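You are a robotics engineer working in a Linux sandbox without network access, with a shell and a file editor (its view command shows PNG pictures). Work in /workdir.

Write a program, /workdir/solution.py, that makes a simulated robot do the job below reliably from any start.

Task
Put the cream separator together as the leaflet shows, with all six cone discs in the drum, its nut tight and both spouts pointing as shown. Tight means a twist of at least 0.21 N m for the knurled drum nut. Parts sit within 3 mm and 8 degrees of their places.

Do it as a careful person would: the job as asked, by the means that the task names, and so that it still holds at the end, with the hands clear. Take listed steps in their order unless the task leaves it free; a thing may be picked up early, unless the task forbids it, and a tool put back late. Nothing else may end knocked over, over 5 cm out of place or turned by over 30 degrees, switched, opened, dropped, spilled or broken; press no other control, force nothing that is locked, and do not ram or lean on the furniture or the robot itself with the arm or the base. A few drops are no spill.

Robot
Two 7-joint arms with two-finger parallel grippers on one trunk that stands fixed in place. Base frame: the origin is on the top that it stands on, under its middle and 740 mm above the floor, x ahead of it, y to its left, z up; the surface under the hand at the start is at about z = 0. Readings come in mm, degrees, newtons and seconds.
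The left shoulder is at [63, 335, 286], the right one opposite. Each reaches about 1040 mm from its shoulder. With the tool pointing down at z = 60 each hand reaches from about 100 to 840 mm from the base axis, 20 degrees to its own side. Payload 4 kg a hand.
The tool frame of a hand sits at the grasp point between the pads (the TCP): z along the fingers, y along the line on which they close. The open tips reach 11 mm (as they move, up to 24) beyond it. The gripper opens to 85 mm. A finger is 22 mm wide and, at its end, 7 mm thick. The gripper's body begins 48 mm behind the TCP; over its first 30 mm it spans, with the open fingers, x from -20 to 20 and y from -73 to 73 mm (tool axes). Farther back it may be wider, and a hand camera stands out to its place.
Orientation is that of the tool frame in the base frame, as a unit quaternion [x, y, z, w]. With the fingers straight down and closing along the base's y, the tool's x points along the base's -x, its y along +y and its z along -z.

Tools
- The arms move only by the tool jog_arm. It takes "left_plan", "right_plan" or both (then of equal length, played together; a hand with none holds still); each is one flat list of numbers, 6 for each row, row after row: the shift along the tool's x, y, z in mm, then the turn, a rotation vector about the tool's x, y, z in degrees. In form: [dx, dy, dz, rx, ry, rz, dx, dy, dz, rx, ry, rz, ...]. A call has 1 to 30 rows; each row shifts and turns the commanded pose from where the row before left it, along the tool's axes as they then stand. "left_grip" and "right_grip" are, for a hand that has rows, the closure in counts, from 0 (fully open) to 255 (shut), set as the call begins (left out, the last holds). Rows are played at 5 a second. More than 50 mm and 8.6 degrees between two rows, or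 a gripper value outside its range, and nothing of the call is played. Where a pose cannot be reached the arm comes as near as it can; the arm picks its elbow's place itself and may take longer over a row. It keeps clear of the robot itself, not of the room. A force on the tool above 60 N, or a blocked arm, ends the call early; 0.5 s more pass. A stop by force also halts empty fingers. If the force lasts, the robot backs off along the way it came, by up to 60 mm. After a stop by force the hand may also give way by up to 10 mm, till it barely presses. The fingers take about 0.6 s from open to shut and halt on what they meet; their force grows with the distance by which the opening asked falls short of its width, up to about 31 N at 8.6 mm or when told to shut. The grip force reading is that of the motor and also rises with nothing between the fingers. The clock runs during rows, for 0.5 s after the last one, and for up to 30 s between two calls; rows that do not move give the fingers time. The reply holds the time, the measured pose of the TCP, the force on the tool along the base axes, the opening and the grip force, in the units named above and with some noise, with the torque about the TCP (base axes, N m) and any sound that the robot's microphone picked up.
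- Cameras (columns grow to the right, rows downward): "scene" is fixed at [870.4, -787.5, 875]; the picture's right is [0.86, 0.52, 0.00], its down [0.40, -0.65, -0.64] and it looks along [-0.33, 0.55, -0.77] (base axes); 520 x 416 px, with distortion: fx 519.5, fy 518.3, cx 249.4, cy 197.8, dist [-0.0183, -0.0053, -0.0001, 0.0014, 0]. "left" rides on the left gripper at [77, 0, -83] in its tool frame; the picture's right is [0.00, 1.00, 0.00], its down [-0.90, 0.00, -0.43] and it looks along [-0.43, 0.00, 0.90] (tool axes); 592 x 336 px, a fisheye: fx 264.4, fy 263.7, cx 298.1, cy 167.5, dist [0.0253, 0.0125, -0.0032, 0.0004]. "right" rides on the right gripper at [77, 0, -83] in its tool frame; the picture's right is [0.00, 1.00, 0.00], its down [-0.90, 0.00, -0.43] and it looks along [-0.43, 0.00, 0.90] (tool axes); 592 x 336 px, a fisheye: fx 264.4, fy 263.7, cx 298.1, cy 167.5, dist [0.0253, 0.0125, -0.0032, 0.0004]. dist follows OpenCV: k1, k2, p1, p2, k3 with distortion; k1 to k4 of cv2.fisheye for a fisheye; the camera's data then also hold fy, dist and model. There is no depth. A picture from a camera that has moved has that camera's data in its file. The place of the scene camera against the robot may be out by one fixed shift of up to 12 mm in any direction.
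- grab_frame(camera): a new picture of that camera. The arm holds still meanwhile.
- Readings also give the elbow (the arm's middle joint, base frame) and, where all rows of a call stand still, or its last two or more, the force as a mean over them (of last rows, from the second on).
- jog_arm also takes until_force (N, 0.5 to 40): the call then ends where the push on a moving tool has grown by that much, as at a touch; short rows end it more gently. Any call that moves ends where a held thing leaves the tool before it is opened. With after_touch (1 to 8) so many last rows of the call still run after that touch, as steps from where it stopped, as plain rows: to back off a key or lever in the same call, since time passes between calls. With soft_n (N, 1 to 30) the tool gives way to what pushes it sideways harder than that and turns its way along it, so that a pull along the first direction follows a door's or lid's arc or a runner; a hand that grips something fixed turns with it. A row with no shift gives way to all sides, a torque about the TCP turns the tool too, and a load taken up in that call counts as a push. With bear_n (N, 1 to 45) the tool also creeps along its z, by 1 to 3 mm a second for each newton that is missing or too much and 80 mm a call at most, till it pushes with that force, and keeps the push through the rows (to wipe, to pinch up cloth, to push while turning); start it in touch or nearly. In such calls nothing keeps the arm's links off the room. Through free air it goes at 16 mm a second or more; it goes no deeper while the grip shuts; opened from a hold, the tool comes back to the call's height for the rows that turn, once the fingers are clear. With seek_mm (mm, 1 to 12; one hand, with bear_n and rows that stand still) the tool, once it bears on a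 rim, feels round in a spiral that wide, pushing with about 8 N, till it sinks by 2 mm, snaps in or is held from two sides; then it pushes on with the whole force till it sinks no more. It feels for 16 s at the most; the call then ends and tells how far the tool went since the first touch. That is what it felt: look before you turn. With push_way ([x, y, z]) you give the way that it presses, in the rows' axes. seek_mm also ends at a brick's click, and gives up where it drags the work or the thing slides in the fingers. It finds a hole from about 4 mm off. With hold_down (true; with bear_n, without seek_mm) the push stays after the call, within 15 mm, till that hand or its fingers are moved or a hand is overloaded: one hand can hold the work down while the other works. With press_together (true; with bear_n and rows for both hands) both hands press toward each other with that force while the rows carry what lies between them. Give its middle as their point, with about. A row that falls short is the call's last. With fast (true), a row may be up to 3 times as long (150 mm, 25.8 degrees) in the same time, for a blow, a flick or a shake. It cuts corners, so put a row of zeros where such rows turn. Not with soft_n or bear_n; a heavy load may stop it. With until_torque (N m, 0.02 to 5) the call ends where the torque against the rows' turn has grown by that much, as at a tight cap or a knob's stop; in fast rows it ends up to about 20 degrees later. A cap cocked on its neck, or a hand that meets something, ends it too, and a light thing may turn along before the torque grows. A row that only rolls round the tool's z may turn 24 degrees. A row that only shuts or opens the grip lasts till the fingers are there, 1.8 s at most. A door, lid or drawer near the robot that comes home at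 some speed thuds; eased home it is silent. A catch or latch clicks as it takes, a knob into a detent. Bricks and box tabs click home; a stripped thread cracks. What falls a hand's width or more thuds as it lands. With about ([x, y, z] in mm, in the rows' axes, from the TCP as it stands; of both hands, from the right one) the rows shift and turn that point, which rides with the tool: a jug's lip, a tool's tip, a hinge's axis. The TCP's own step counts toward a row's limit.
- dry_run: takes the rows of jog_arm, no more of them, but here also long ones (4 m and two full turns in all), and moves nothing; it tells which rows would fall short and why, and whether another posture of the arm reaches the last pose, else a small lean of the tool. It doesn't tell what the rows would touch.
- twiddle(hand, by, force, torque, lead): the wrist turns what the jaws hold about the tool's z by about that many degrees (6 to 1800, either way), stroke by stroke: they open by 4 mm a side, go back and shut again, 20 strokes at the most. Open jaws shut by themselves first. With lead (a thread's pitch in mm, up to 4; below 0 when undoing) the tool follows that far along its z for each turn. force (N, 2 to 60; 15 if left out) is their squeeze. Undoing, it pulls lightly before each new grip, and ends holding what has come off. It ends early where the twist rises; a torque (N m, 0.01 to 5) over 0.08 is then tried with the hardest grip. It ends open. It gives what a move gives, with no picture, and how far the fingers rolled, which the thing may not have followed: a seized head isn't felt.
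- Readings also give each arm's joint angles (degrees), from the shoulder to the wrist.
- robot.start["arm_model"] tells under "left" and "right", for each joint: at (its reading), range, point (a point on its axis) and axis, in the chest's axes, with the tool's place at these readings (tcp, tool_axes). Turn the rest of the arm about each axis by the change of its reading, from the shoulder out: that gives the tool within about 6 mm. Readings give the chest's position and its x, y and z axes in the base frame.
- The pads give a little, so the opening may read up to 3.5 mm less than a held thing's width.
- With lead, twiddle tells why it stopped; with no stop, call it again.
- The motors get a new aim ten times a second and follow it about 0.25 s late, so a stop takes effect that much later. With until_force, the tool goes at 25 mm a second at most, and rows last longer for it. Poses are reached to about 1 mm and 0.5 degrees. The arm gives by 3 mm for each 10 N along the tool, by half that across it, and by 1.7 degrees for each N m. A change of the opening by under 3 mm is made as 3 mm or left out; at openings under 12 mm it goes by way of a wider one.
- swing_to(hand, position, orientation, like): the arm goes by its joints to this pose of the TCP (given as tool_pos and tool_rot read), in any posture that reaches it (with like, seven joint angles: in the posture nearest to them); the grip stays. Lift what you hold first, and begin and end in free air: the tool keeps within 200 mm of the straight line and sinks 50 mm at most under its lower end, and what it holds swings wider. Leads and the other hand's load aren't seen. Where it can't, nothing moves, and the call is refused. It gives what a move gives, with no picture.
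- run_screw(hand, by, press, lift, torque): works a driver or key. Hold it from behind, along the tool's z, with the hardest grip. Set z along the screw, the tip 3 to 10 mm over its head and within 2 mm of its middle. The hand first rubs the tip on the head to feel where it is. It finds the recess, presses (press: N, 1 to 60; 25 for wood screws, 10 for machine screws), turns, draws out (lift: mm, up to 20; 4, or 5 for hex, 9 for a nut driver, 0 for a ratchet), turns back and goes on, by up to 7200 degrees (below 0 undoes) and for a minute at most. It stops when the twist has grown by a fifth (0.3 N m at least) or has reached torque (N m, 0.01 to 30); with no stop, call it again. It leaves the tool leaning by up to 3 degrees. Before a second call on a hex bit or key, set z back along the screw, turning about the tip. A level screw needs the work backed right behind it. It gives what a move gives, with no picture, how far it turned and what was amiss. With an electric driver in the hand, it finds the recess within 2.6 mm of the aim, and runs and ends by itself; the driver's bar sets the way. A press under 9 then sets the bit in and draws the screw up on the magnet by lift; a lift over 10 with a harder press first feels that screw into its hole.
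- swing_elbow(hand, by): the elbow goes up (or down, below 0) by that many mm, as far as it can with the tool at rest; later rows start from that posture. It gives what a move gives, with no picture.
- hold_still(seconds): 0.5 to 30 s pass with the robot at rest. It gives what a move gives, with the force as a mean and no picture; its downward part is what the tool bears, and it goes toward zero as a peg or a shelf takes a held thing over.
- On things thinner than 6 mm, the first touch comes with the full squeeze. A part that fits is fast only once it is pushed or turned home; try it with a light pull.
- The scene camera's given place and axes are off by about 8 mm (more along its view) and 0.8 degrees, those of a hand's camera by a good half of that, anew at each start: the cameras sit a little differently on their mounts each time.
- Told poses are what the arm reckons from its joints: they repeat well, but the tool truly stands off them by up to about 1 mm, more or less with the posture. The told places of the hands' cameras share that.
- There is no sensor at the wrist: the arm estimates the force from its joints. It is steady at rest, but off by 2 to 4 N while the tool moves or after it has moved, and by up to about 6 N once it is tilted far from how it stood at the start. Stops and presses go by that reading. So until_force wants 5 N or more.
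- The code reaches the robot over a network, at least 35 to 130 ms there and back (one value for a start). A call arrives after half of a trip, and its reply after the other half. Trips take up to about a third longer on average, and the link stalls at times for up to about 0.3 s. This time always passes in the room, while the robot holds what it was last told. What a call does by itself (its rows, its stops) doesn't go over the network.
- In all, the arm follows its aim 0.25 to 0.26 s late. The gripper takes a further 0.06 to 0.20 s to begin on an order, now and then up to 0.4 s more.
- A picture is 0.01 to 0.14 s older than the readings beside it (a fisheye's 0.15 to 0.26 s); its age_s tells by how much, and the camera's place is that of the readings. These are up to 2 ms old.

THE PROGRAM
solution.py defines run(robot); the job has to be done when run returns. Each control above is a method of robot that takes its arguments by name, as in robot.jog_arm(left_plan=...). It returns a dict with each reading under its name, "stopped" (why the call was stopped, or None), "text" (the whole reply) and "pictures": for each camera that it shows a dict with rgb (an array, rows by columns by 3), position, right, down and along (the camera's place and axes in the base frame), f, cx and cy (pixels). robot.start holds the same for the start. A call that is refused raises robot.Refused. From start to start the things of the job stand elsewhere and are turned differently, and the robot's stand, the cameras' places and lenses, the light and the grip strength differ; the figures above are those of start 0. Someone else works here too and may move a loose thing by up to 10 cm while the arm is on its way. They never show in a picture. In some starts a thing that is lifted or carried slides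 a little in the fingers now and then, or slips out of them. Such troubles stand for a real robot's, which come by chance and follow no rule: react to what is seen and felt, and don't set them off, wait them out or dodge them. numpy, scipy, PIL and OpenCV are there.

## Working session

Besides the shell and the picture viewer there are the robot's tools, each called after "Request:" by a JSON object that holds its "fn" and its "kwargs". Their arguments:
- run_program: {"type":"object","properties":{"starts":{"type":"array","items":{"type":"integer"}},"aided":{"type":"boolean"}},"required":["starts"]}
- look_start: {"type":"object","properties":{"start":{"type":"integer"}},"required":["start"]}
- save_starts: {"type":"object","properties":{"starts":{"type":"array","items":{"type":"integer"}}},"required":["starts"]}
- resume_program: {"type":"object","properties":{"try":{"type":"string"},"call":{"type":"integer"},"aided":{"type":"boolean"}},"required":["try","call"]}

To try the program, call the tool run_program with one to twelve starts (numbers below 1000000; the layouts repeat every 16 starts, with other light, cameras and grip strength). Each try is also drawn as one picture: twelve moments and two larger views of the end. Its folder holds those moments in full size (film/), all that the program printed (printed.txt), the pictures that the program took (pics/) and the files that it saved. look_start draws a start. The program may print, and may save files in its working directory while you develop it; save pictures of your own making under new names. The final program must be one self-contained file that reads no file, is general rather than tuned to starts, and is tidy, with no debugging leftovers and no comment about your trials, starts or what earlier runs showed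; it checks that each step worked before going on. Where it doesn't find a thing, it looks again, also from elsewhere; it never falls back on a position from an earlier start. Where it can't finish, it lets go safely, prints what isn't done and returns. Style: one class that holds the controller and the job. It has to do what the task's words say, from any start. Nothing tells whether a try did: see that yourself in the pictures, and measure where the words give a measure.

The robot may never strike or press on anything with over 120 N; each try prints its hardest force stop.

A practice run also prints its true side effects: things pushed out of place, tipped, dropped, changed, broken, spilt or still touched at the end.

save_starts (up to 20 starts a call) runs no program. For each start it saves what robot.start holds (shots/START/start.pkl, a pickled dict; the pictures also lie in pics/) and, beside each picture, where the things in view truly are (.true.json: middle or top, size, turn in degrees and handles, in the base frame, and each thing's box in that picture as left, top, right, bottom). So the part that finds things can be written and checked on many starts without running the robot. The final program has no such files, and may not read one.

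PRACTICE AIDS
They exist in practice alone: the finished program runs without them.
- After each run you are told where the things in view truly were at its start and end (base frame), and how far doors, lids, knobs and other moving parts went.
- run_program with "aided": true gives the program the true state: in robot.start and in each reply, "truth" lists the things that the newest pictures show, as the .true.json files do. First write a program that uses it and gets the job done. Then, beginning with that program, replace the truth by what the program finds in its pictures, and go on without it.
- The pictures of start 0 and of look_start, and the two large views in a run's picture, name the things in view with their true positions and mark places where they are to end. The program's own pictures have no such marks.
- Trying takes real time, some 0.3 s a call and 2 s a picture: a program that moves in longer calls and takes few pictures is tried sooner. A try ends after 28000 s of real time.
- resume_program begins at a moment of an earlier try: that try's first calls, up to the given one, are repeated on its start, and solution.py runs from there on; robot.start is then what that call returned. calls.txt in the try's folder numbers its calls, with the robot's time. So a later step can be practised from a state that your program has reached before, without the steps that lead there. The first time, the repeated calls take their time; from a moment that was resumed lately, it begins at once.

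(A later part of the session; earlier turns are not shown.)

```bash
cd /workdir/dev; sed -n 1,380p p5_job.py
```

```text
# ---------------------------------------------------------------------------------- the job

def grip_of(width, tips, leans=(0,), wall=0, slant=0, spacing=15, to_seat=True, awkward=0, swivel=3,
            press=0, at=0):
    """A way to grip a part: the width between the fingers, and the height of their tips on it.

    leans: by how much the hand may lean. wall, slant: the radius and slope of a pinched wall.
    spacing: the angle between grasps. to_seat: whether the fingers have room at the seat.
    swivel: by how much a picture may find the part turned between the pads.
    press: by how much the tips may press on the top that the part lies on.
    at: how far along the part's x the gripped piece stands.
    """
    return SimpleNamespace(**locals())


def rescue_grip(width, height, **more):
    """A grip from any side on a fallen part, at this height on it."""
    return grip_of(width, height, **{'leans': range(-170, 181, 10), 'to_seat': False, **more})


def step_of(kind, seat, entry, *grips, yaw=None, drop=0, proud=0, leeway=2.5):
    """One step of the leaflet.

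    seat: the part's height on the stand. entry: how far above that it meets what guides it.
    yaw: its turn against the stand, if that matters. drop: how far above its seat it is let go.
    proud: how far above its seat it stays till it is screwed down.
    leeway: how far from its seat it may seem to be afterwards.
    """
    return SimpleNamespace(kind=kind, seat=shift(0, 0, seat) @ turn(Z * (yaw or 0)), entry=entry,
                           grips=grips, round=yaw is None, drop=drop, proud=proud, leeway=leeway, way=-Z)


LEANS = (0, 8, -8, 16, -16, 24, -24)
LEAFLET = [
    SimpleNamespace(kind='crank', seat=shift(50, 0, 74.4) @ turn(Y * 90), entry=32,
                    grips=[grip_of(7.9, 21, (28, 22, 34))], round=False, drop=0, proud=0, leeway=2.5, way=-X),
    step_of('drum bottom', 111.7, 12, grip_of(16, 57, LEANS)),
    step_of('sealing ring', 127.7, 68, grip_of(56, -8, spacing=30), grip_of(56, -4, awkward=8),
            grip_of(56, -0.5, awkward=16, press=2.5), drop=9.5),
    *(step_of('cone disc', 132 + 4.55 * k, 63 - 4.55 * k, grip_of(48, -3),
              grip_of(48, -1, awkward=16, press=3), drop=max(5 - 4 * k, 1.5), leeway=4) for k in range(6)),
    step_of('drum hood', 131.7, 63, grip_of(58.2, 10, LEANS[:5])),
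    step_of('drum nut', 181, 14, grip_of(28.2, 2, (0, 11, -11, 22, -22, 33, -33), spacing=5), proud=8.1),
    step_of('skim milk spout', 99.6, 95, grip_of(79.4, 62.5),
            grip_of(8.9, 54, LEANS, wall=39.2, to_seat=False), yaw=230),
    step_of('cream spout', 161.6, 33, grip_of(8.9, 29, LEANS[:5], wall=39.2),
            grip_of(79.4, 36.5, awkward=8), yaw=310),
    step_of('float chamber', 197.6, 6, grip_of(8.9, 24, LEANS, wall=39.2), grip_of(79.4, 36.5, awkward=8)),
    step_of('float', 209.3, 31, grip_of(11.4, 15, LEANS)),
    step_of('milk tank', 233.6, 6, grip_of(5.5, 60, LEANS[:5], wall=69.4, slant=6.3)),
    step_of('tap', 245.3, 18, grip_of(21.6, 77, LEANS, swivel=0.1)),
]
BY_THE_SKIRT = rescue_grip(5, 3.5, wall=41.6)
BY_THE_LIP, BY_BOTH_ENDS = rescue_grip(8.9, 35, wall=39.2), rescue_grip(41.6, 20.8, wall=31, slant=90)
RESCUE_GRIPS = {
    'crank': [rescue_grip(21.4, 54, at=54)],
    'drum bottom': [rescue_grip(58, 12), rescue_grip(16, 44)],
    'cone disc': [rescue_grip(48, 0.9)],
    'drum hood': [rescue_grip(58.2, 14)],
    'drum nut': [rescue_grip(28.2, 8, leans=range(-50, 51, 5), to_seat=True),
                 rescue_grip(28.2, 6, leans=range(-90, 91, 10))],
    'skim milk spout': [rescue_grip(67.6, 33.8, wall=31, slant=90), rescue_grip(8.9, 61, wall=39.2),
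                        rescue_grip(5, 7, wall=41.6)],
    'cream spout': [BY_BOTH_ENDS, BY_THE_LIP, BY_THE_SKIRT],
    'float chamber': [BY_BOTH_ENDS, BY_THE_LIP, BY_THE_SKIRT],
    'float': [rescue_grip(44, 6.5), rescue_grip(11.4, 21)],
    'milk tank': [rescue_grip(5.5, 75, wall=71.1, slant=6.3), BY_THE_SKIRT],
    'tap': [rescue_grip(9.4, 52), rescue_grip(9.4, 36), rescue_grip(21.6, 84)],
}
LOOSE_PARTS = ('skim milk spout', 'cream spout', 'milk tank', 'float chamber', 'crank', 'float',
               'drum hood', 'drum bottom', 'drum nut')
TOURS = [[*(('left', 610, y, 0) for y in (80, 250, 420)),
          *(('right', 610, y, 0) for y in (-600, -430, -260, -90))],
         [('right', 500, -200, -90), ('right', 500, -330, 90), ('right', 500, -520, 90),
          ('left', 500, 150, 90), ('left', 500, 330, -90)]]
PARKED = {hand: shift(470, SIDE[hand] * 450, 300) @ pointing_down(0) for hand in HANDS}
PARKED_JOINTS = {hand: [-16 * SIDE[hand], 22, 0, 80, 0, 78, -16 * SIDE[hand]] for hand in HANDS}
DOUBTFUL, SURE, CLEAR = 0.3, 0.46, 0.6
NUT_PITCH, NUT_STROKE, NUT_TORQUE = 1.5, 260, 0.3
NO_WAY = -100
DRAG = 60
STEEPEST = 50
MEETING = np.array([420, 0, 450])
SECOND_AIMS = np.array([(0, 0), (0, 0), (1.3, 0), (-1.3, 0), (0, 1.1), (0, -1.1),
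                        (1.8, 1.5), (-1.8, -1.5), (1.8, -1.5), (-1.8, 1.5)])


def crank_grasp(lean):
    """The tool's pose in the crank's frame for a pinch of its arm, close to the hub."""
    lying = shift(0, 0, 20.9) @ turn(Z * 180) @ turn(X * 90)
    corner = shift(-23.5, 0, -5) @ pointing_down(0) @ turn(-Y * lean)
    return lying @ corner @ shift(-11, 0, -tip_reach(7.9))


def grasps(step):
    """The ways to hold a part that stands: each a grip, the tool's pose and the direction from
    which the hand comes, both in the part's frame, and how awkward it is."""
    for grip in step.grips:
        behind = shift(0, 0, -tip_reach(grip.width))
        for lean in grip.leans:
            if step.kind == 'crank':
                yield grip, crank_grasp(lean), Y, abs(lean - grip.leans[0])
                continue
            aside = np.sign(lean) * min(abs(lean) / 3, 4)
            tips = grip.tips + (11 - abs(aside)) * np.sin(np.radians(abs(lean)))
            for side, spin in itertools.product((-1, 1) if grip.wall else (0,), range(-165, 195, grip.spacing)):
                pipe_hidden, pipe_in_the_way = abs(spin) > 105, side and abs(spin + 90 * side) < 40
                if step.round or not (pipe_hidden or pipe_in_the_way):
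                    place = turn(Z * spin) @ shift(0, side * grip.wall, tips) @ turn(-X * side * grip.slant)
                    grasp = place @ pointing_down(0) @ turn(Y * lean) @ shift(aside, 0, 0) @ behind
                    yield grip, grasp, Z, abs(lean) + grip.awkward


def rescue_grasps(kind, pose):
    """The ways to take a fallen part from above, just to get it off the table."""
    skin, spins = skin_of(SHAPES[kind])[::3], [turn(Z * spin) for spin in range(0, 360, 15)]
    for rank, grip in enumerate(RESCUE_GRIPS.get(kind, ())):
        for side, lean in itertools.product((-1, 1) if grip.wall else (0,), grip.leans):
            place = shift(0, side * grip.wall, grip.tips) @ turn(-X * side * grip.slant)
            place = place @ pointing_down(0) @ turn(Y * lean)
            for spin, aside, depth in itertools.product(spins, (-5, 0, 5), (3, 7)):
                grasp = shift(grip.at, 0, 0) @ spin @ place @ shift(aside, 0, depth - tip_reach(grip.width))
                _, closing, along = (pose @ grasp)[2, :3]
                if along < -0.64 and abs(closing) < 0.3:
                    points = apply(inverse(grasp), skin)
                    if not any(fouls(min(grip.width + play, 85.3), points) for play in (3, 9, 18)):
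                        askew = lean_of(pose @ grasp) / 3 + 10 * abs(closing) + abs(aside)
                        yield grip, grasp, -grasp[:3, 2], 30 + 6 * rank + askew - depth


def stood_back(hand, tool):
    """A tool pose, drawn back from a meeting of the hands and toward the hand's own side."""
    return shift(0, SIDE[hand] * 80, 0) @ tool @ shift(0, 0, -80)


def meeting_poses(kind, tools):
    """Poses of a part at which both hands, at these tool poses on it, come from their own sides."""
    across = tools['right'][:3, 2] - tools['left'][:3, 2]
    centred = turn(swing(unit(across), Y)) @ shift(-(tools['right'] + tools['left'])[:3, 3] / 2)
    weight_at = middle_of(kind, np.eye(4))
    for roll, pitch in itertools.product((0, 20, -20), range(0, 360, 15)):
        pose = shift(MEETING) @ turn(X * roll) @ turn(Y * pitch) @ centred
        hands = [(hand, pose @ tool) for hand, tool in tools.items()]
        if all(tool[2, 2] < 0.1 for _, tool in hands):
            ease = min(min(slack(hand, tool), slack(hand, stood_back(hand, tool)),
                           (115 - twist(hand, tool)) / 2, 20) for hand, tool in hands)
            lever = sum(abs(np.cross(apply(pose, weight_at) - tool[:3, 3], Z) @ tool[:3, 1])
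                        for _, tool in hands)
            if ease > 0:
                yield pose, ease - lever / 8 - abs(roll) / 10


def ways_to_leave(load):
    """Attitudes in which a held part can be left on the table, and whether it is meant to lie so.

    Where the hand can't lean far enough for that, the part is left to topple.
    """
    meant = turn(X * 90 * (load.kind == 'crank'))
    lean = swing(-Z, (meant @ inverse(load.held))[:3, 2])
    for limit in (45, 0):
        excess = max(norm(lean) - limit, 0)
        yield resting(load.kind, turn(-unit(lean) * excess) @ meant), not excess


def misfit(step, pose):
    """How far a part, in the stand's frame, is from its seat in mm; 1.6 degrees count as one."""
    skin, off = skin_of(SHAPES[step.kind]), inverse(step.seat) @ pose
    middle = (skin.min(0) + skin.max(0)) / 2
    angle = tilt_of(off) if step.round else norm(rotation_vector(off))
    return max(norm(apply(off, middle) - middle), angle / 1.6)


class Assembler:
    """Drives both arms and puts the separator together."""

    def __init__(self, robot):
        self.robot, self.state = robot, robot.start
        self.mount = dict.fromkeys(HANDS, MOUNT)
        self.hand = 'left'
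        self.stand = None
        self.things = []
        self.fitted = []
        self.load = None
        self.released = None
        self.lost = None
        self.tried = []

    # ------------------------------------------------------------------ what is known

    def tool(self, hand=None):
        hand = hand or self.hand
        pose = shift(self.state[f'{hand}_tool_pos'])
        pose[:3, :3] = Rotation.from_quat(self.state[f'{hand}_tool_rot']).as_matrix()
        return pose

    def opening(self):
        return self.state[f'{self.hand}_opening']

    def sag(self):
        """How far the elbow is below its highest place."""
        return elbow_for(self.hand, self.tool())[0][2] - self.state[f'{self.hand}_elbow'][2]

    def holds(self, grip):
        return max(grip.width - 5, 1.2) < self.opening() < grip.width + (4.5 if grip.wall else 2.5)

    def carries(self):
        return self.holds(self.load.grip) and not self.load.gone

    def known(self, kind):
        return next((thing for thing in self.things if thing.kind == kind), None)

    def remember(self, kind, pose):
        self.things.append(SimpleNamespace(kind=kind, pose=pose, fallen=False))

    def forget(self, thing):
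        self.things = [other for other in self.things if other is not thing]

    def lose(self, pose, release=None):
        """Notes about where the current part was lost, and how it would be held on its seat."""
        self.lost, self.released = SimpleNamespace(place=pose[:3, 3], release=release), None

    def machine(self):
        """The stand and the parts that are on it, as bodies."""
        if self.stand is None:
            return []
        return [(SHAPES['stand'], self.stand),
                *((SHAPES[step.kind], self.stand @ step.seat) for step in self.fitted)]

    def bodies(self, but=None, without=()):
        return self.machine() + [(SHAPES[thing.kind], thing.pose) for thing in self.things
                                 if thing is not but and thing.kind not in without]

    def ground(self):
        """The height map of the flat tops that a part can stand on."""
        tops = [(SHAPES[thing.kind], thing.pose) for thing in self.things if thing.kind in BOARDS]
        tops += [(shape[:1], pose) for shape, pose in self.machine()[:1]]
        return cv2.morphologyEx(height_map(tops, 0), cv2.MORPH_CLOSE, np.ones((3, 3)))

    def heap(self):
        """The height map of all that a fallen part can lie on."""
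        return height_map(self.bodies(without=['leaflet']), 0)

    # ------------------------------------------------------------------ moving

    def play(self, rows, opening=None, **options):
        """Plays the rows; tells whether they ran to their end."""
        if opening is not None:
            options[f'{self.hand}_grip'] = int(np.clip(round((85.3 - opening) / 0.3345), 0, 255))
        for first in range(0, len(rows), 30):
            options[f'{self.hand}_plan'] = np.ravel(rows[first:first + 30]).tolist()
            self.state = self.robot.jog_arm(**options)
            if self.load and 'left the tool' in (self.state['stopped'] or ''):
                self.load.gone = True
            if self.state['stopped'] or any(words in self.state['text'] for words in FELL_SHORT):
                return False
        return True

    def move(self, *goals, step=45, rest=0, **options):
        poses = [self.tool()]
        for goal in goals:
            poses += straight_way(self.hand, poses[-1], goal, step)
        return self.play(rows_along(poses) + [np.zeros(6)] * rest, **options)

    def settle(self, goal):
        for _ in range(2):
            change = inverse(self.tool()) @ goal
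            if norm(change[:3, 3]) < 0.7 and norm(rotation_vector(change)) < 0.6:
                break
            self.move(goal, step=20, rest=1)

    def push(self, goal, way, force):
        """Goes toward the goal till something resists; tells how far it stays short."""
        self.move(goal, step=5, until_force=force)
        return (goal - self.tool())[:3, 3] @ way

    def bear_down(self, force, rows, **options):
        return self.play(rows, bear_n=force, push_way=(-Z @ self.tool()[:3, :3]).tolist(), **options)

    def set_fingers(self, opening):
        self.play([np.zeros(6)], opening)

    def travel(self, goal, opening=None):
        """Takes the tool and its load to the goal, over everything on the way."""
        points = hand_points(self.opening())
        if opening is not None:
            points = np.vstack([points, hand_points(opening)])
        if self.load:
            points = np.vstack([points, apply(self.load.held, skin_of(SHAPES[self.load.kind])[::5])])
        start = self.tool()
        heights = height_map(self.bodies(), 16)
        way = [start, *straight_way(self.hand, start, goal, 44)]
        needed = np.array([pose[2, 3] + 22 - headroom(heights, pose, points) for pose in way])
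        needed = np.maximum(needed, np.maximum(np.r_[needed[1:], 0], np.r_[0, needed[:-1]]))
        needed = np.maximum(needed, [pose[2, 3] for pose in way])
        levels = np.minimum(np.maximum.accumulate(needed), np.maximum.accumulate(needed[::-1])[::-1])
        way = [within_reach(self.hand, raised(pose, level - pose[2, 3]), 12) for pose, level in zip(way, levels)]
        way = way[int(levels[0] < start[2, 3] + 1):] + [goal] * int(np.abs(way[-1] - goal).max() > 0.01)
        if not self.move(*way, step=49, rest=1, opening=opening):
            raise RuntimeError(f'the {self.hand} arm was stopped on its way')
        if self.sag() > 35:
            self.state = self.robot.swing_elbow(hand=self.hand, by=self.sag())

    def is_parked(self):
        return SIDE[self.hand] * self.tool()[1, 3] > 400 and self.tool()[2, 3] > 280

    def park(self):
        if not self.is_parked():
            self.travel(PARKED[self.hand])

    def unfold(self):
        """Swings the arm to its parking place, into the elbow-up posture that all plans assume."""
        pose = PARKED[self.hand]
        self.state = self.robot.swing_to(
            hand=self.hand, position=pose[:3, 3].tolist(), like=PARKED_JOINTS[self.hand],
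            orientation=Rotation.from_matrix(pose[:3, :3]).as_quat().tolist())

    def use(self, hand):
        """Makes this the working hand, in a good posture and with the other one out of its way."""
        if hand != self.hand:
            self.park()
            self.hand = hand
        if self.sag() > 35 or self.state[f'{hand}_joint angles'][5] < 0:
            self.park()
            self.unfold()

    @contextlib.contextmanager
    def other_hand(self):
        """Lets the idle hand work for a while; the load stays where it is."""
        hand, load = self.hand, self.load
        self.hand, self.load = OTHER[hand], None
        try:
            yield
        finally:
            self.hand, self.load = hand, load

    # ------------------------------------------------------------------ seeing

    def look(self):
        picture = self.robot.grab_frame(camera=self.hand)['pictures'][self.hand]
        tool = told_pose(picture) @ inverse(MOUNT)
        tool[:3, 3] = self.tool()[:3, 3]
        view = make_view(picture, tool @ self.mount[self.hand], tool, self.opening())
        view.hand = self.hand
        return view

    def view_from(self, hand, tool):
        """A view from about this pose: higher or nearer where the things or the reach ask for it."""
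        self.use(hand)
        heights, points = height_map(self.bodies(), 20), hand_points(85)
        for _ in range(30):
            tool = raised(tool, max(25 - headroom(heights, tool, points), 0))
            if slack(hand, tool) > 0:
                self.travel(tool, 85.3)
                break
            tool = within_reach(hand, tool, 12)
        return self.look()

    def tour(self, stations):
        return [self.view_from(hand, shift(x, y, 300) @ pointing_down(yaw)) for hand, x, y, yaw in stations]

    def sightings(self, views, kind):
        """Where the views may show a thing, with the scores, the likeliest first."""
        free = np.ones(MAP_SIZE, bool)
        if kind not in FIXTURES:
            taken = height_map(self.bodies(without=['leaflet']), 6)
            free = cv2.morphologyEx(taken, cv2.MORPH_CLOSE, np.ones((9, 9))) <= 12
            free &= height_map([(SHAPES['leaflet'], self.known('leaflet').pose)], 14) == 0
        free[:60] = False
        ground, others, fits = self.ground(), self.bodies(without=BOARDS), []
        for guess in candidates(layers_of(views, others), SHAPES[kind], attitudes(kind), free):
            guesses = [guess] if kind in FIXTURES else other_attitudes(views, kind, guess, others)
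            fits.append(best_fit(views, kind, guesses, ground, others))
            if fits[-1][1] > CLEAR:
                break
        return ranked(fits)

    def views_round(self, place, height, turns, aside=0):
        """Views of a place from this height, at several turns of the wrist."""
        over = shift(*place[:2], height)
```

```bash
cd /workdir/dev; sed -n 380,760p p5_job.py
```

```text
        over = shift(*place[:2], height)
        hand = max(HANDS, key=lambda hand: min(slack(hand, over @ pointing_down(0)), 10)
                   + SIDE[hand] * (place[1] - self.stand[1, 3]) / 100)
        return [self.view_from(hand, over @ pointing_down(outward(hand, place) + turned) @ shift(aside, 0, 0))
                for turned in turns]

    def close_views(self, place):
        """Three views of a place from close by, from different sides on which little covers it."""
        heights, points, options = height_map(self.bodies(), 20), hand_points(85), []
        around, bodies = place + grid((15, 15), (15, 15), (0, 1)), self.bodies(without=BOARDS)
        leans = [0 * Z, *(lean * heading(way) for lean in (16, 32) for way in range(0, 360, 30))]
        for hand, lean, turned in itertools.product(HANDS, leans, range(-120, 121, 30)):
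            level = shift(place) @ turn(lean) @ pointing_down(outward(hand, place) + turned)
            for back in range(130, 300, 20):
                tool = level @ shift(0, 0, -back)
                if headroom(heights, tool, points) > 25:
                    if slack(hand, tool) > 0 and twist(hand, tool) < 150 - norm(lean):
                        eye = (tool @ MOUNT)[:3, 3]
                        merit = -60 * hidden(around, eye, bodies).mean() - norm(lean) / 3 - back / 4
                        options.append((merit, hand, tool, eye - place))
                    break
        views = []
        for _ in range(3 * bool(options)):
            def worth(option):
                merit, hand, _, side = option
                apart = [angle_between(side, view.pose[:3, 3] - place) for view in views]
                return merit + min([32, *apart]) + 6 * (hand == self.hand)
            views.append(self.view_from(*max(options, key=worth)[1:3]))
        return views or self.views_round(place, 250, (-90, 0, 90))

    def spot(self, views, kind):
        """The pose of a thing if the views show it; doubtful sightings get a closer look."""
        for pose, score in self.sightings(views, kind):
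            if DOUBTFUL < score < 0.55 and kind not in FIXTURES:
                closer, others = self.views_round(pose[:3, 3], 150, (-45, 45)), self.bodies(without=BOARDS)
                guesses = [pose, *other_attitudes(closer, kind, pose, others)]
                pose, score = best_fit(closer, kind, guesses, self.ground(), others)
            if score > SURE:
                return pose
        return None

    def search(self, views, kind):
        """Looks for a thing that stands: in the views, then in new ones from all over."""
        for views in itertools.chain([views], map(self.tour, TOURS)):
            pose = self.spot(views, kind)
            if pose is not None:
                return pose
        raise LookupError(f'the {kind} is nowhere to be seen')

    def leads(self, views, kind):
        """Where the views may show a fallen part, with the scores, the likeliest first."""
        others, supports, fits = self.bodies(without=BOARDS), [self.ground(), self.heap()], []
        covers, free = [(SHAPES['stand'][1:], self.stand), *others[1:]], np.ones(MAP_SIZE, bool)
        free[:50] = free[-20:] = False
        for guess in candidates(layers_of(views, covers), main_body(kind), fallen_attitudes(kind), free, 6):
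            nearest = nearest_views(views, guess, 3)
            fits.append(fit_anyhow(nearest, kind, middle_of(kind, guess), 18, supports, others))
            if fits[-1][1] > CLEAR:
                break
        return ranked(fits)

    def examine(self, kind, place, extent, support):
        """Fits a part, in whatever attitude, to three close views of a place."""
        views, others = self.close_views(place), self.bodies(without=BOARDS)
        pose, score = fit_anyhow(views, kind, place, extent, [support, self.heap()], others)
        level = rests(SHAPES[kind], pose, self.ground())[:2][-1]
        if gap(SHAPES[kind], pose, level) < 3:
            pose = refine(views, SHAPES[kind], level, FLAT, others, (3, 2))[0]
        return pose, score - 0.6 * max(showing_through(views, SHAPES[kind], pose, others) - 0.2, 0)

    def likely_spots(self, step, place):
        """Where a lost part may be: on the machine, round the place of its loss, then all over."""
        seat = raised(self.stand @ step.seat, step.proud)
        level = apply(seat, skin_of(SHAPES[step.kind]))[:, 2].min()
        on_machine = middle_of(step.kind, seat), 36, np.full(MAP_SIZE, level)
        over_machine = norm((place - seat[:3, 3])[:2]) < 60
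        if over_machine:
            yield on_machine
        for stations in (None, *TOURS):
            views = self.tour(stations) if stations else self.views_round(place, 250, (-120, 0, 120), 50)
            for pose, score in self.leads(views, step.kind)[:3]:
                if score > DOUBTFUL:
                    yield middle_of(step.kind, pose), 10, self.ground()
            if not (stations or over_machine):
                yield on_machine

    def hunt(self, step, place):
        """Looks for a part that may lie anyhow, till it shows clearly or there is nowhere left."""
        pose, score = None, 0
        for spot in self.likely_spots(step, place):
            pose, score = best_of((pose, score), self.examine(step.kind, *spot))
            if score > CLEAR:
                break
        if score < SURE:
            raise LookupError(f'the {step.kind} is nowhere to be seen')
        return pose

    def retrieve(self, step):
        """Finds a lost part. One that fell onto its seat counts as let go there."""
        pose = self.hunt(step, self.lost.place)
        if self.lost.release and misfit(step, inverse(self.stand) @ pose) < step.proud + 10:
            self.released = self.lost.release
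        else:
            self.things.insert(0, SimpleNamespace(kind=step.kind, pose=pose, fallen=True))
        self.lost = None

    def calibrate_camera(self):
        """Views the stand at three turns of the wrist, which tells how the camera is mounted."""
        middle = outward(self.hand, self.stand[:3, 3])
        place = self.stand[:3, 3] - 25 * heading(middle) + 195 * Z
        views = []
        for turned in (-120, 0, 120):
            self.travel(shift(place) @ pointing_down(middle + turned))
            views.append(self.look())
        guess = nudged(views, SHAPES['stand'], self.stand, (), grid((10, 1), (10, 1), (0, 1)))
        mount, stand = calibrate(views, guess, self.mount[self.hand])
        score = min(refine([view], SHAPES['stand'], stand, [0.01] * 6, (), [2])[1] for view in views)
        if score < DOUBTFUL:
            self.park()
            raise RuntimeError('the stand is not where it was')
        self.mount[self.hand], self.stand = mount, stand
        return score

    def survey(self):
        """Finds the stand, calibrates both hand cameras on it, then finds all the rest."""
        self.stand, self.things = None, []
        for self.hand in HANDS:
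            self.unfold()
        views = self.tour(TOURS[0])
        for hand in HANDS:
            self.mount[hand] = mount_from_pads([view for view in views if view.hand == hand])
        for view in views:
            view.pose = view.tool @ self.mount[view.hand]
        self.stand = self.search(views, 'stand')
        for hand in HANDS:
            self.use(hand)
            self.calibrate_camera()
        for view in views:
            view.pose = view.tool @ self.mount[view.hand]
        for kind in FIXTURES[1:] + LOOSE_PARTS:
            pose = self.search(views, kind)
            for name, offset in ON_RACK if kind == 'full rack' else [(kind, np.eye(4))]:
                self.remember(name, pose @ offset)

    def locate(self, thing):
        """Measures a part from close by; tells how far it is from where it was thought to be."""
        views, shape, others = [self.look()], SHAPES[thing.kind], self.bodies(thing, BOARDS)
        turns = np.outer(range(-12, 13, 3) if thing.kind == 'crank' else [0], Z)
        reach = 5 if thing.fallen else 12
        guess = nudged(views, shape, thing.pose, others, grid((reach, 1), (reach, 1), (0, 1)), turns)
        if thing.fallen:
            pose, score = rated(views, shape, guess, FLAT, others)
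        else:
            pose, score = best_fit(views, thing.kind, [guess], self.ground(), others)
            if 'spout' in thing.kind and score > SURE:
                pose, score = aimed(views, thing.kind, pose, others)
        if score < (DOUBTFUL if thing.fallen else SURE):
            self.mislay(thing)
            raise RuntimeError(f'the {thing.kind} is no longer where it was')
        before, thing.pose = thing.pose, pose
        return gap(shape, before, pose)

    def mislay(self, thing):
        self.forget(thing)
        self.lose(thing.pose)

    def sight_machine(self, view, others):
        """Measures the stand, which is loose, and tells how well it shows."""
        whole = merged((shape, inverse(self.stand) @ pose) for shape, pose in self.machine())
        spread = (1, 1, 0.3, 0.02, 0.02, 0.5)
        fit = refine([view], whole, self.stand, spread, others, (3, 2))
        for extents, good in (([16], 0.42), ([110, 16], 0.33)):
            if fit[1] < good:
                guess = self.stand
                for extent in extents:
                    offsets = grid((extent, 1 + extent // 100), (extent, 1 + extent // 100), (0, 1))
                    guess = nudged([view], whole, guess, others, offsets, np.outer(range(-9, 10, 3), Z))
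                fit = best_of(fit, refine([view], whole, guess, (2, 2, *spread[2:5], 4), others, (3, 2, 2)))
        if fit[1] < 0.3:
            raise RuntimeError('the stand is not where it was')
        self.stand = fit[0]
        return fit[1]

    def sight_load(self, view, swivel):
        """Measures how the part sits between the fingers, and tells how well it shows."""
        kind, others = self.load.kind, self.bodies(without=BOARDS)
        pads = view.tool @ shift(0, 0, tip_reach(self.load.grip.width) - 5)
        shape, before = SHAPES[kind], view.tool @ self.load.held
        spread = (2, 1, 1, min(swivel, 1), swivel, min(swivel, 1))
        pose, score = refine([view], shape, before, spread, others, (4, 2, 2), pads)
        if score < 0.45:
            guess = nudged([view], shape, before, others, grid((14, 1), (0, 1), (14, 1)) @ pads[:3, :3].T,
                           np.outer(np.linspace(-8, 8, 13) * swivel, pads[:3, 1]))
            slid = refine([view], shape, guess, spread, others, (3, 2, 2), pads)
            if slid[1] > score + 0.04:
                pose, score = slid
        if score < 0.28:
            self.load.unseen += 1
            self.load.gone |= kind == 'sealing ring'
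            raise RuntimeError(f'the {kind} does not show between the fingers')
        if 'spout' in kind:
            turned, shown = aimed([view], kind, pose, others)
            pose = turned if shown > SURE else pose
        self.load.held = inverse(view.tool) @ pose
        return score

    def sight_offered(self, thing, views):
        """Measures a part that is held out, in views of both hands."""
        shape, (offering, taking) = SHAPES[thing.kind], views
        others = [*self.machine(), *offering.hand_bodies, *taking.hand_bodies]
        guess = nudged(views, shape, thing.pose, others, grid(*[(4.5, 1.5)] * 3))
        pose, score = refine(views, shape, guess, (3, 3, 3, 4, 4, 4), others, (4, 3, 2))
        if score < DOUBTFUL:
            raise RuntimeError(f'the {thing.kind} does not show to the other hand')
        thing.pose = pose
        return score

    def sight_seated(self, step, height=0):
        """Measures a part that was let go at its seat; where it doesn't show, looks from elsewhere."""
        shape, spread = SHAPES[step.kind], (1, 1, 2, 2, 2, 4)
        for turned in (None, -50, 50):
            if turned is None and norm((self.tool() - self.stand)[:2, 3]) < 150:
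                view = self.look()
            else:
                yaw = outward(self.hand, self.stand[:3, 3]) + (turned or 0)
                view = self.view_from(self.hand, shift(self.stand[:3, 3]) @ pointing_down(yaw))
            self.sight_machine(view, [(shape, raised(self.stand @ step.seat, height))])
            seat, others = raised(self.stand @ step.seat, height), self.machine()
            pose, score = refine([view], shape, seat, spread, others, (4, 3, 2), seat)
            if score < 0.48:
                guess = nudged([view], shape, raised(seat, 3), others, grid((3, 1), (3, 1), (10, 1)),
                               grid((8, 2), (8, 2), (0, 1)))
                pose, score = best_of((pose, score), refine([view], shape, guess, spread, others, (3, 2, 2), guess))
            if 'spout' in step.kind and score > 0.4:
                pose, score = aimed([view], step.kind, pose, others)
            if score > 0.4:
                return pose
        self.lose(self.stand, self.released)
        raise RuntimeError(f'the {step.kind} does not show in its place')

    # ------------------------------------------------------------------ picking up

    def way_in(self, step):
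        return self.stand[:3, :3] @ step.way

    def seat_for(self, step, held, yaw, before=0):
        """The tool's pose that puts a part held like this on its seat, or so far before it."""
        tool = self.stand @ step.seat @ inverse(held)
        if step.round:
            tool = turn(Z * (yaw - bearing(tool[:3, 0])), self.stand[:3, 3]) @ tool
        return shift(-self.way_in(step) * before) @ tool

    def yaw_at_stand(self, hand, step, grip, held, heights):
        """The wrist's yaw that suits a part held like this best at the stand, and its merit."""
        middle, points, options = outward(hand, self.stand[:3, 3]), hand_points(grip.width), []
        if not grip.to_seat:
            return NO_WAY, middle
        top = max(apply(pose, skin_of(shape))[:, 2].max() for shape, pose in self.machine()[-2:])
        over = max(step.entry, (top - step.seat[2, 3]) * -step.way[2]) + 22
        for turned in range(-135, 136, 15) if step.round else [0]:
            poses = [self.seat_for(step, held, middle + turned, before) for before in (0, over)]
            spare = min(min(slack(hand, pose), headroom(heights, pose, points), 10) for pose in poses)
            options.append((spare - abs(turned) / 60 if spare >= 0 else NO_WAY, middle + turned))
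        return max(options)

    def judge(self, step, thing=None):
        """A function that tells how well a grasp of a part suits a hand at the stand."""
        heights, merits = height_map(self.bodies(thing)[len(self.machine()):], 6), {}

        def merit_at_stand(hand, grip, grasp):
            held = inverse(grasp)
            key = (hand, grip.to_seat, *(held[:, 2:] if step.round else held).round(2).ravel())
            if key not in merits:
                merits[key] = self.yaw_at_stand(hand, step, grip, held, heights)[0]
            return merits[key]

        return merit_at_stand

    def plans(self, step, thing):
        """Each hand, grasp and opening of the fingers with which a part can be picked up."""
        posts = [(SHAPES[other.kind], other.pose) for other in self.things if other.kind in POSTS
                 and norm((other.pose - thing.pose)[:2, 3]) > 8]
        around = self.bodies(thing, POSTS) + posts
        maps = [height_map(around, margin) for margin in (2, 6, 12)]
        skin, merit_at_stand = apply(thing.pose, skin_of(SHAPES[thing.kind])), self.judge(step, thing)
        options = [*grasps(step), *(rescue_grasps(step.kind, thing.pose) if thing.fallen else ())]
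        for hand, play, (grip, grasp, way, awkward) in itertools.product(HANDS, (18, 9), options):
            tool, up, wide = thing.pose @ grasp, thing.pose[:3, :3] @ way, min(grip.width + play, 85.3)
            if (up[2] < 0.2 or lean_of(tool) > STEEPEST or slack(hand, tool) < 0
                    or lean_of(tool) > 35 and twist(hand, tool) > 110):
                continue
            points = np.vstack([hand_points(wide), hand_points(grip.width)])
            above = shift(up * max((skin @ up).max() + 22 - (apply(tool, points) @ up).min(), 32)) @ tool
            ease = min(min(slack(hand, pose), headroom(maps[0], np.eye(4), arm_points(hand, pose)) / 2)
                       for pose in (tool, above))
            room = sum(min(headroom(heights, tool, points) + grip.press, headroom(heights, above, points)) > 0.5
                       for heights in maps)
            if ease < 0 or not room:
                continue
            yaw, at_stand = bearing(tool[:3, 0]), merit_at_stand(hand, grip, grasp)
            repeats = sum(old.hand == hand and abs(wrap(old.yaw - yaw)) < 25 for old in self.tried)
            merit = (at_stand + min(ease, 10) + 8 * room + play / 2 - 0.7 * awkward - 3 * repeats
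                     - abs(wrap(yaw - outward(hand, tool[:3, 3]))) / 40 + 0.5 * (hand == self.hand))
            yield SimpleNamespace(merit=merit, hand=hand, grip=grip, grasp=grasp, wide=wide, yaw=yaw,
                                  direct=at_stand > NO_WAY, back=inverse(tool) @ above)

    def plan(self, step, thing):
        """The best of the plans; for a fallen part, one after which the other hand can take over."""
        plans, seen = sorted(self.plans(step, thing), key=lambda plan: -plan.merit), set()
        for plan in plans:
            sort = (plan.hand, plan.grip.width, plan.grip.tips, *(4 * plan.grasp[2, :3]).round())
            if sort not in seen:
                seen.add(sort)
                if (plan.direct or plan.grip in step.grips
                        or self.meeting(step, plan.hand, plan.grip, inverse(plan.grasp))):
                    return plan
        return plans[0] if plans else None

    def meeting(self, step, giver, held_by, held):
        """A plan for the other hand to take a part that is held like this, and the part's pose for it."""
        hand, skin, plans = OTHER[giver], skin_of(SHAPES[step.kind])[::3], []
        merit_at_stand, heights = self.judge(step), height_map(self.bodies(), 30)
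        for play, (grip, grasp, _, awkward) in itertools.product((18, 9), grasps(step)):
            wide = min(grip.width + play, 85.3)
            if angle_between((held @ grasp)[:3, 2], Z) > 70:
                merit = merit_at_stand(hand, grip, grasp) + play - 0.7 * awkward
                plans.append(SimpleNamespace(merit=merit, hand=hand, grip=grip, grasp=grasp, wide=wide,
                                             back=shift(0, 0, -60)))
        found = []
        for plan in sorted(plans, key=lambda plan: -plan.merit):
            if len(found) > 8 or found and plan.merit < found[0].merit - 30:
                break
            if not (fouls(plan.wide, apply(inverse(plan.grasp), skin))
                    or hands_clash(held @ plan.grasp, held_by.width, (plan.wide, plan.grip.width))):
                tools = {giver: inverse(held), hand: plan.grasp}
                poses = [(pose, ease) for pose, ease in meeting_poses(step.kind, tools)
                         if all(headroom(heights, pose @ tool, hand_points(85)) > 30 for tool in tools.values())]
                if poses:
                    plan.pose, ease = best_of(*poses)
                    plan.merit += ease
                    found.append(plan)
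        return max(found, key=lambda plan: plan.merit, default=None)

    def ways_to_drag(self, thing):
        """Fingertips' poses on a part and ways from there, each with how crowded it is at the end."""
        shape, middle, points = SHAPES[thing.kind], middle_of(thing.kind, thing.pose), hand_points(0)
        skin, top = apply(thing.pose, skin_of(shape)[::3]), height_map([(shape, thing.pose)], 4)
        bare, near, far = (height_map(self.bodies(thing), margin) for margin in (0, 4, 40))
        lowest = min(headroom(bare, np.eye(4), skin), 0) - 3
        for hand, direction, lean in itertools.product(HANDS, range(0, 360, 20), (0, 15, 30)):
            way = heading(direction)
            tool = shift(middle) @ turn(np.cross(Z, way) * lean) @ pointing_down(outward(hand, middle))
            tool = raised(tool, -headroom(top, tool, points))
            if all(slack(hand, step @ tool) > 0 and headroom(near, step @ tool, points) > -2
                   and headroom(bare, step, skin) > lowest
                   for step in (shift(way * length) for length in range(0, DRAG + 1, 10))):
                outlying = norm((middle + DRAG * way - (500, -100, 0)) * (1, 0.3, 0)) / 8
                yield far[cells_of(skin + DRAG * way)].mean() + outlying + lean / 5, hand, tool, way

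    def drag(self, thing):
        """Draws a part that no hand can take toward the open table."""
        heights = apply(thing.pose, skin_of(SHAPES[thing.kind]))[:, 2]
        ways = sorted(self.ways_to_drag(thing), key=lambda option: option[0])
        if ways and heights.min() < 40:
            _, hand, tool, way = ways[0]
            self.use(hand)
            self.travel(raised(tool, 12), 0)
            self.push(raised(tool, -6), -Z, 6)
            self.bear_down(4, rows_along([shift(way * length) @ self.tool() for length in range(0, DRAG + 1, 5)]))
            self.move(raised(self.tool(), heights.max() + 50 - self.tool()[2, 3]), step=25)

    def approach(self, step):
        """Brings a hand before the part and measures it; gives the part and the plan for it."""
        thing = self.known(step.kind)
        for _ in range(3):
            plan = self.plan(step, thing)
            if plan is None:
                if thing.fallen:
                    self.drag(thing)
                self.mislay(thing)
                break
```

```bash
cd /workdir/dev; sed -n 760,1113p p5_job.py
```

```text
                break
            self.tried.append(plan)
            self.use(plan.hand)
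            self.travel(thing.pose @ plan.grasp @ plan.back, plan.wide)
            if self.locate(thing) < 5:
                return thing, plan
        raise RuntimeError(f'no hand can take the {step.kind} as it lies')

    def close_on(self, thing, plan):
        """Moves the open fingers round a part and shuts them; gives the load that this makes."""
        tool = thing.pose @ plan.grasp
        above = tool @ plan.back
        self.move(above, step=20)
        if self.push(tool, unit((tool - above)[:3, 3]), 10) > 4:
            self.move(above, step=20)
            raise RuntimeError(f'the fingers met something on their way to the {thing.kind}')
        self.settle(tool)
        if thing.kind == 'sealing ring':
            self.pinch_lightly(55.6)
        else:
            self.set_fingers(0)
        if not self.holds(plan.grip):
            self.set_fingers(plan.wide)
            self.move(above, step=20)
            raise RuntimeError(f'the fingers did not close on the {thing.kind}')
        return SimpleNamespace(kind=thing.kind, grip=plan.grip, back=plan.back, source=thing, places=[],
                               held=inverse(self.tool()) @ thing.pose, gone=False, unseen=0, offers=0,
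                               corrections=0)

    def pick(self, step):
        thing, plan = self.approach(step)
        self.load, by_rescue = self.close_on(thing, plan), plan.grip not in step.grips
        self.forget(thing)
        if step.kind == 'sealing ring':
            self.lift_ring(step)
        way = unit(self.tool()[:3, :3] @ plan.back[:3, 3]) if thing.fallen and not by_rescue else Z
        if not self.move(shift(32 * way) @ self.tool(), step=16) or not self.carries():
            raise RuntimeError(f'the {step.kind} did not come up')
        if by_rescue:
            self.sight_load(self.look(), 4)

    def pinch_lightly(self, opening):
        """Closes on soft rubber again and again, till the motor only just feels it."""
        for _ in range(14):
            forces = []
            for _ in range(3):
                self.set_fingers(opening)
                forces.append(self.state[f'{self.hand}_finger_force'])
            if 0.25 < np.mean(forces) < 0.8:
                return
            opening += 0.33 * np.sign(np.mean(forces) - 0.5)
            self.set_fingers(opening + 5)

    def lift_ring(self, step):
        """Lifts the ring a little; if it has slid down the pads, it is put back for a new grip."""
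        low, shape = self.tool(), SHAPES[step.kind]
        self.move(raised(low, 16))
        view, others = self.look(), self.bodies(without=BOARDS)
        wanted = view.tool @ self.load.held
        guess = nudged([view], shape, raised(wanted, -8), others, grid((3, 1), (3, 1), (9, 1)))
        pose, score = refine([view], shape, guess, (2, 2, 2, 2, 2, 0.1), others, (3, 2, 2))
        sunk = (wanted - pose)[2, 3]
        if score > 0.35 and sunk < 3.5 and tilt_of(inverse(wanted) @ pose) < 8:
            return
        self.move(raised(low, np.clip(sunk + 4, 0, 16)), step=8, rest=1)
        self.things.insert(0, self.load.source)
        self.let_go()
        self.move(raised(low, 35))
        raise RuntimeError('the sealing ring slid in the fingers')

    # ------------------------------------------------------------------ changing the grip

    def regrip(self, step):
        """Gives up a grip that is of no use at the stand: to the other hand, or else to the table."""
        load, plan = self.load, None
        if load.grip not in step.grips and load.offers < 3:
            load.offers += 1
            plan = self.meeting(step, self.hand, load.grip, load.held)
        if plan:
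            self.hand_over(plan)
        else:
            self.set_down(step)

    def hand_over(self, plan):
        """Holds the load out; lets go only once the other hand has it."""
        self.travel(plan.pose @ inverse(self.load.held))
        self.sight_load(self.look(), 4)
        load, offering = self.load, self.tool()
        thing = SimpleNamespace(kind=load.kind, pose=offering @ load.held)
        with self.other_hand():
            self.use(self.hand)
            self.travel(stood_back(self.hand, thing.pose @ plan.grasp), plan.wide)
            self.move(thing.pose @ plan.grasp @ plan.back, step=25, rest=1)
            taking = self.look()
        self.sight_offered(thing, [self.look(), taking])
        load.held = inverse(offering) @ thing.pose
        with self.other_hand():
            taken = self.close_on(thing, plan)
        self.let_go()
        self.hand, self.load = plan.hand, taken
        self.clear_other_hand()
        self.sight_load(self.look(), 4)

    def clear_other_hand(self):
        with self.other_hand():
            if not self.is_parked():
                self.move(self.tool() @ shift(0, 0, -65), stood_back(self.hand, self.tool()), step=20)
                self.park()

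    def clear_places(self, kind, rest, margin):
        """For each place on the bare table, the nearest to the stand first, a part's poses there."""
        skin, heights = apply(rest, skin_of(SHAPES[kind])[::5]), height_map(self.bodies(), margin)
        places = grid((200, 25), (525, 25), (0, 1)) + (500, -100, 0)
        for place in sorted(places, key=lambda p: norm(p - self.stand[:3, 3] + 60 * X)):
            poses = [shift(place) @ turn(Z * yaw) for yaw in range(0, 360, 20)]
            poses = [pose @ rest for pose in poses if not heights[cells_of(apply(pose, skin))].any()]
            if poses and all(norm(place[:2] - old) > 70 for old in self.load.places):
                yield poses

    def place_for_load(self, step, for_good):
        """A pose for the load on a clear patch of the table, from which it can be put on if possible."""
        hand, held, heights = self.hand, self.load.held, height_map(self.bodies(), 8)
        points = hand_points(min(self.load.grip.width + 12, 85.3))

        def ease(pose):
            tool = pose @ inverse(held)
            poses = tool, tool @ self.load.back
            room = min(*(headroom(heights, pose, points) + 1 for pose in poses),
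                       headroom(heights, np.eye(4), arm_points(hand, tool)))
            return (min(*(slack(hand, pose) for pose in (*poses, raised(tool, 60))), 100 * room, 10)
                    - twist(hand, tool) * (1 + lean_of(tool) / 10) / 60)

        def leads_to_seat(pose):
            plan = self.plan(step, SimpleNamespace(kind=step.kind, pose=pose, fallen=False))
            return plan and plan.direct

        for rest, meant in ways_to_leave(self.load):
            places = itertools.chain(*(itertools.islice(self.clear_places(step.kind, rest, margin), 120)
                                       for margin in ((30, 14) if meant else (45, 25))))
            poses = (pose for pose in (max(poses, key=ease) for poses in places) if ease(pose) > 0)
            for pose in itertools.islice(poses, 40):
                if for_good or not meant or leads_to_seat(pose):
                    return pose
        raise LookupError(f'there is no room to put the {step.kind} down')

    def set_down(self, step, for_good=False):
        """Puts the load on the table; one that may have toppled there has to be looked for."""
        pose, load = self.place_for_load(step, for_good), self.load
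        load.places.append(pose[:2, 3])
        self.travel(raised(pose @ inverse(load.held), 20))
        self.push(raised(pose @ inverse(load.held), -8), -Z, 6)
        self.let_go()
        self.remember(step.kind, pose)
        self.things.insert(0, self.things.pop())
        self.move(self.tool() @ load.back, step=20, rest=1)
        if (is_tipped(pose) or load.unseen > 1) and not for_good:
            self.mislay(self.things[0])
            self.move(raised(self.tool(), 70))

    def let_go(self):
        self.set_fingers(min(self.load.grip.width + 12, 85.3))
        self.load = None

    # ------------------------------------------------------------------ putting on

    def line_up(self, step, aside):
        """Brings the load just before its guide; gives the tool's pose with the load seated.

        aside: an offset across the way in, along the camera's view and square to it.
        """
        beside_stand = height_map(self.bodies()[len(self.machine()):], 4)
        merit, yaw = self.yaw_at_stand(self.hand, step, self.load.grip, self.load.held, beside_stand)
        if merit == NO_WAY:
            self.regrip(step)
            raise RuntimeError(f'the {step.kind} needed another grip')

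        def ready(before=step.entry + 7):
            tool = self.seat_for(step, self.load.held, yaw, before)
            square = unit(np.cross(self.way_in(step), (tool @ MOUNT)[:3, 2]))
            return shift(aside[0] * np.cross(square, self.way_in(step)) + aside[1] * square) @ tool

        if np.abs(ready() - self.tool()).max() > 6:
            self.travel(shift(-self.way_in(step) * 8) @ ready())
        for _ in range(4):
            before, view = ready(), self.look()
            self.sight_load(view, self.load.grip.swivel)
            self.sight_machine(view, [(SHAPES[step.kind], view.tool @ self.load.held)])
            self.settle(ready())
            if gap([KNUCKLE], before, ready()) < 2.5:
                break
        return ready(0)

    def put_on(self, step):
        """Lines the load up and slides it home, again if it catches; then lets go of it."""
        way = self.way_in(step)
        for aside in SECOND_AIMS * (2 if step.kind == 'tap' else 1):
            seated = self.line_up(step, aside)
            goal = shift(-way * (step.drop or -1.5)) @ seated
            short = self.push(goal, way, 5 if step.kind == 'crank' else 7)
            if not self.carries():
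                raise RuntimeError(f'the {step.kind} left the fingers')
            if step.kind == 'drum bottom' and 7 < short < 14:
                short = self.find_socket(goal)
            if short < step.proud + 5:
                self.released = SimpleNamespace(load=self.load, hand=self.hand, tool=self.tool())
                self.let_go()
                self.move(self.drawn_back(step, self.tool()), step=25, rest=1)
                return
            self.move(shift(-way * (step.entry + 7)) @ seated, step=10, rest=1)
        raise RuntimeError(f'the {step.kind} does not go home')

    def drawn_back(self, step, tool):
        """The tool's pose with the open fingers clear of a part that they have put on."""
        return tool @ shift(0, 0, -45) if step.kind == 'crank' else raised(tool, 45)

    def find_socket(self, goal):
        """Turns the drum bottom on the spindle till its square socket drops over it."""
        axis, start = self.stand[:3, 3], self.tool()
        sense = max((1, -1), key=lambda s: slack(self.hand, turn(Z * s * 90, axis) @ start))
        for _ in range(10):
            tool = self.tool()
            self.bear_down(5, rows_along([turn(Z * sense * 2 * k, axis) @ tool for k in range(6)]))
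            if (self.tool() - goal)[2, 3] < 8:
                break
        return self.push(raised(self.tool(), (goal - self.tool())[2, 3]), -Z, 7)

    def tighten(self, step):
        """Takes the nut squarely, runs it down in long strokes and tightens it to the torque."""
        grip, square, *_ = next(grasps(step))
        wide, advance = grip.width + 12, NUT_PITCH * NUT_STROKE / 360

        def hold(hand, height, turned=NUT_STROKE / 2):
            return self.seat_for(step, inverse(square), outward(hand, self.stand[:3, 3]) + turned, height + 2)

        self.use(max(HANDS, key=lambda hand: min(slack(hand, hold(hand, 45)), 5) + (hand == self.hand)))
        self.travel(hold(self.hand, 45), wide)
        proud = min((self.sight_seated(step, step.proud) - step.seat)[2, 3], step.proud)
        self.move(hold(self.hand, 45), hold(self.hand, proud), step=15, rest=1, opening=wide)
        for height in np.arange(proud, 0.3, -advance):
            self.settle(hold(self.hand, height))
            self.set_fingers(0)
            turning = self.bear_down(4, rolls(NUT_STROKE), until_torque=0.5)
            self.set_fingers(wide)
            if not turning:
                break
            self.play(rolls(-NUT_STROKE))
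        stops = 0
        for _ in range(5):
            self.settle(hold(self.hand, 0, 40))
            self.state = self.robot.twiddle(hand=self.hand, by=360, lead=NUT_PITCH, torque=NUT_TORQUE)
            stops += 'rose to the torque' in (self.state['stopped'] or '')
            if stops == 2:
                self.move(raised(self.tool(), 45), rest=1)
                return
        raise RuntimeError('the drum nut does not come tight')

    def correct(self, step, pose):
        """Presses down or rights a part that lies askew, or takes it off again by the same grip."""
        load, tool, way = self.released.load, self.released.tool, self.way_in(step)
        point, opening = Z * load.grip.tips, min(load.grip.width + 12, 85.3)
        tool = shift(apply(pose, point) - apply(tool @ load.held, point)) @ tool
        load.corrections += 1
        self.use(self.released.hand)
        if gap([KNUCKLE], self.tool(), self.drawn_back(step, tool)) > 30:
            self.travel(self.drawn_back(step, tool))
        self.move(self.drawn_back(step, tool), opening=load.grip.width - 8 if step.drop else opening)
        self.push(tool, tool[:3, 2], 7)
        if not step.drop:
            self.set_fingers(0)
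        if step.kind == 'tap':
            self.push(shift(apply(self.stand @ step.seat, point) - apply(pose, point)) @ tool, way, 7)
        if step.drop or step.kind == 'tap' or not self.holds(load.grip):
            self.set_fingers(opening)
            self.move(self.drawn_back(step, self.tool()), step=25, rest=1)
            return
        load.held = inverse(self.tool()) @ pose
        self.load, self.released = load, None
        self.move(shift(-way * (step.entry + 7)) @ self.tool(), step=10, rest=1)

    # ------------------------------------------------------------------ the steps

    def fit(self, step):
        """Does one step of the leaflet, or what is left of it, and checks it."""
        if self.lost:
            self.retrieve(step)
        if not self.released:
            if not self.load:
                self.pick(step)
            self.put_on(step)
        if step.proud:
            self.tighten(step)
        pose = self.sight_seated(step)
        if misfit(step, inverse(self.stand) @ pose) > step.leeway + self.released.load.corrections / 3:
            if not step.proud:
                self.correct(step, pose)
            raise RuntimeError(f'the {step.kind} was not quite in its place')
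        self.released, self.tried = None, []
        self.fitted.append(step)

    def recover(self, attempt):
        """After a mishap: frees the fingers of a lost load; now and then, doubts how a part lies."""
        step, load, tool = LEAFLET[min(len(self.fitted), len(LEAFLET) - 1)], self.load, self.tool()
        thing = None if load or self.released or self.lost else self.known(step.kind)
        self.clear_other_hand()
        if load and not self.carries():
            seated = self.seat_for(step, load.held, bearing(tool[:3, 0]))
            release = SimpleNamespace(load=load, hand=self.hand, tool=seated)
            self.lose(tool @ load.held, release if load.grip.to_seat and slack(self.hand, seated) > 0 else None)
            self.let_go()
            self.move(within_reach(self.hand, self.drawn_back(step, tool), 12), step=25, rest=1)
        elif load and load.unseen > 2:
            self.set_down(step)
        elif thing and self.tried and attempt % (2 if thing.fallen else 4) == 0:
            self.mislay(thing)
        self.use(self.hand)

    def persist(self, action, tries):
        """Does something, and begins it anew after each mishap."""
        for attempt in range(tries):
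            try:
                if attempt:
                    self.recover(attempt)
                return action()
            except (RuntimeError, self.robot.Refused) as trouble:
                print(f'Trying again: {trouble}.')
        raise LookupError('this step failed too often')

    def withdraw(self):
        """Puts down what is still held, and takes both hands away from the machine."""
        self.clear_other_hand()
        if self.load:
            self.set_down(LEAFLET[len(self.fitted)], for_good=True)
        self.park()

    def assemble(self):
        for step in LEAFLET[len(self.fitted):]:
            self.persist(functools.partial(self.fit, step), 20 if step.kind == 'sealing ring' else 14)

    def run(self):
        try:
            self.persist(self.survey, 3)
            self.assemble()
        except LookupError as trouble:
            print(f'Giving up: {trouble}.')
        try:
            self.persist(self.withdraw, 3)
        except LookupError as trouble:
            print(f'The hands are not clear: {trouble}.')
        undone = [step.kind for step in LEAFLET[len(self.fitted):]]
        print(f'Not fitted: {", ".join(undone)}.' if undone else 'The separator is put together.')


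def run(robot):
    Assembler(robot).run()
```

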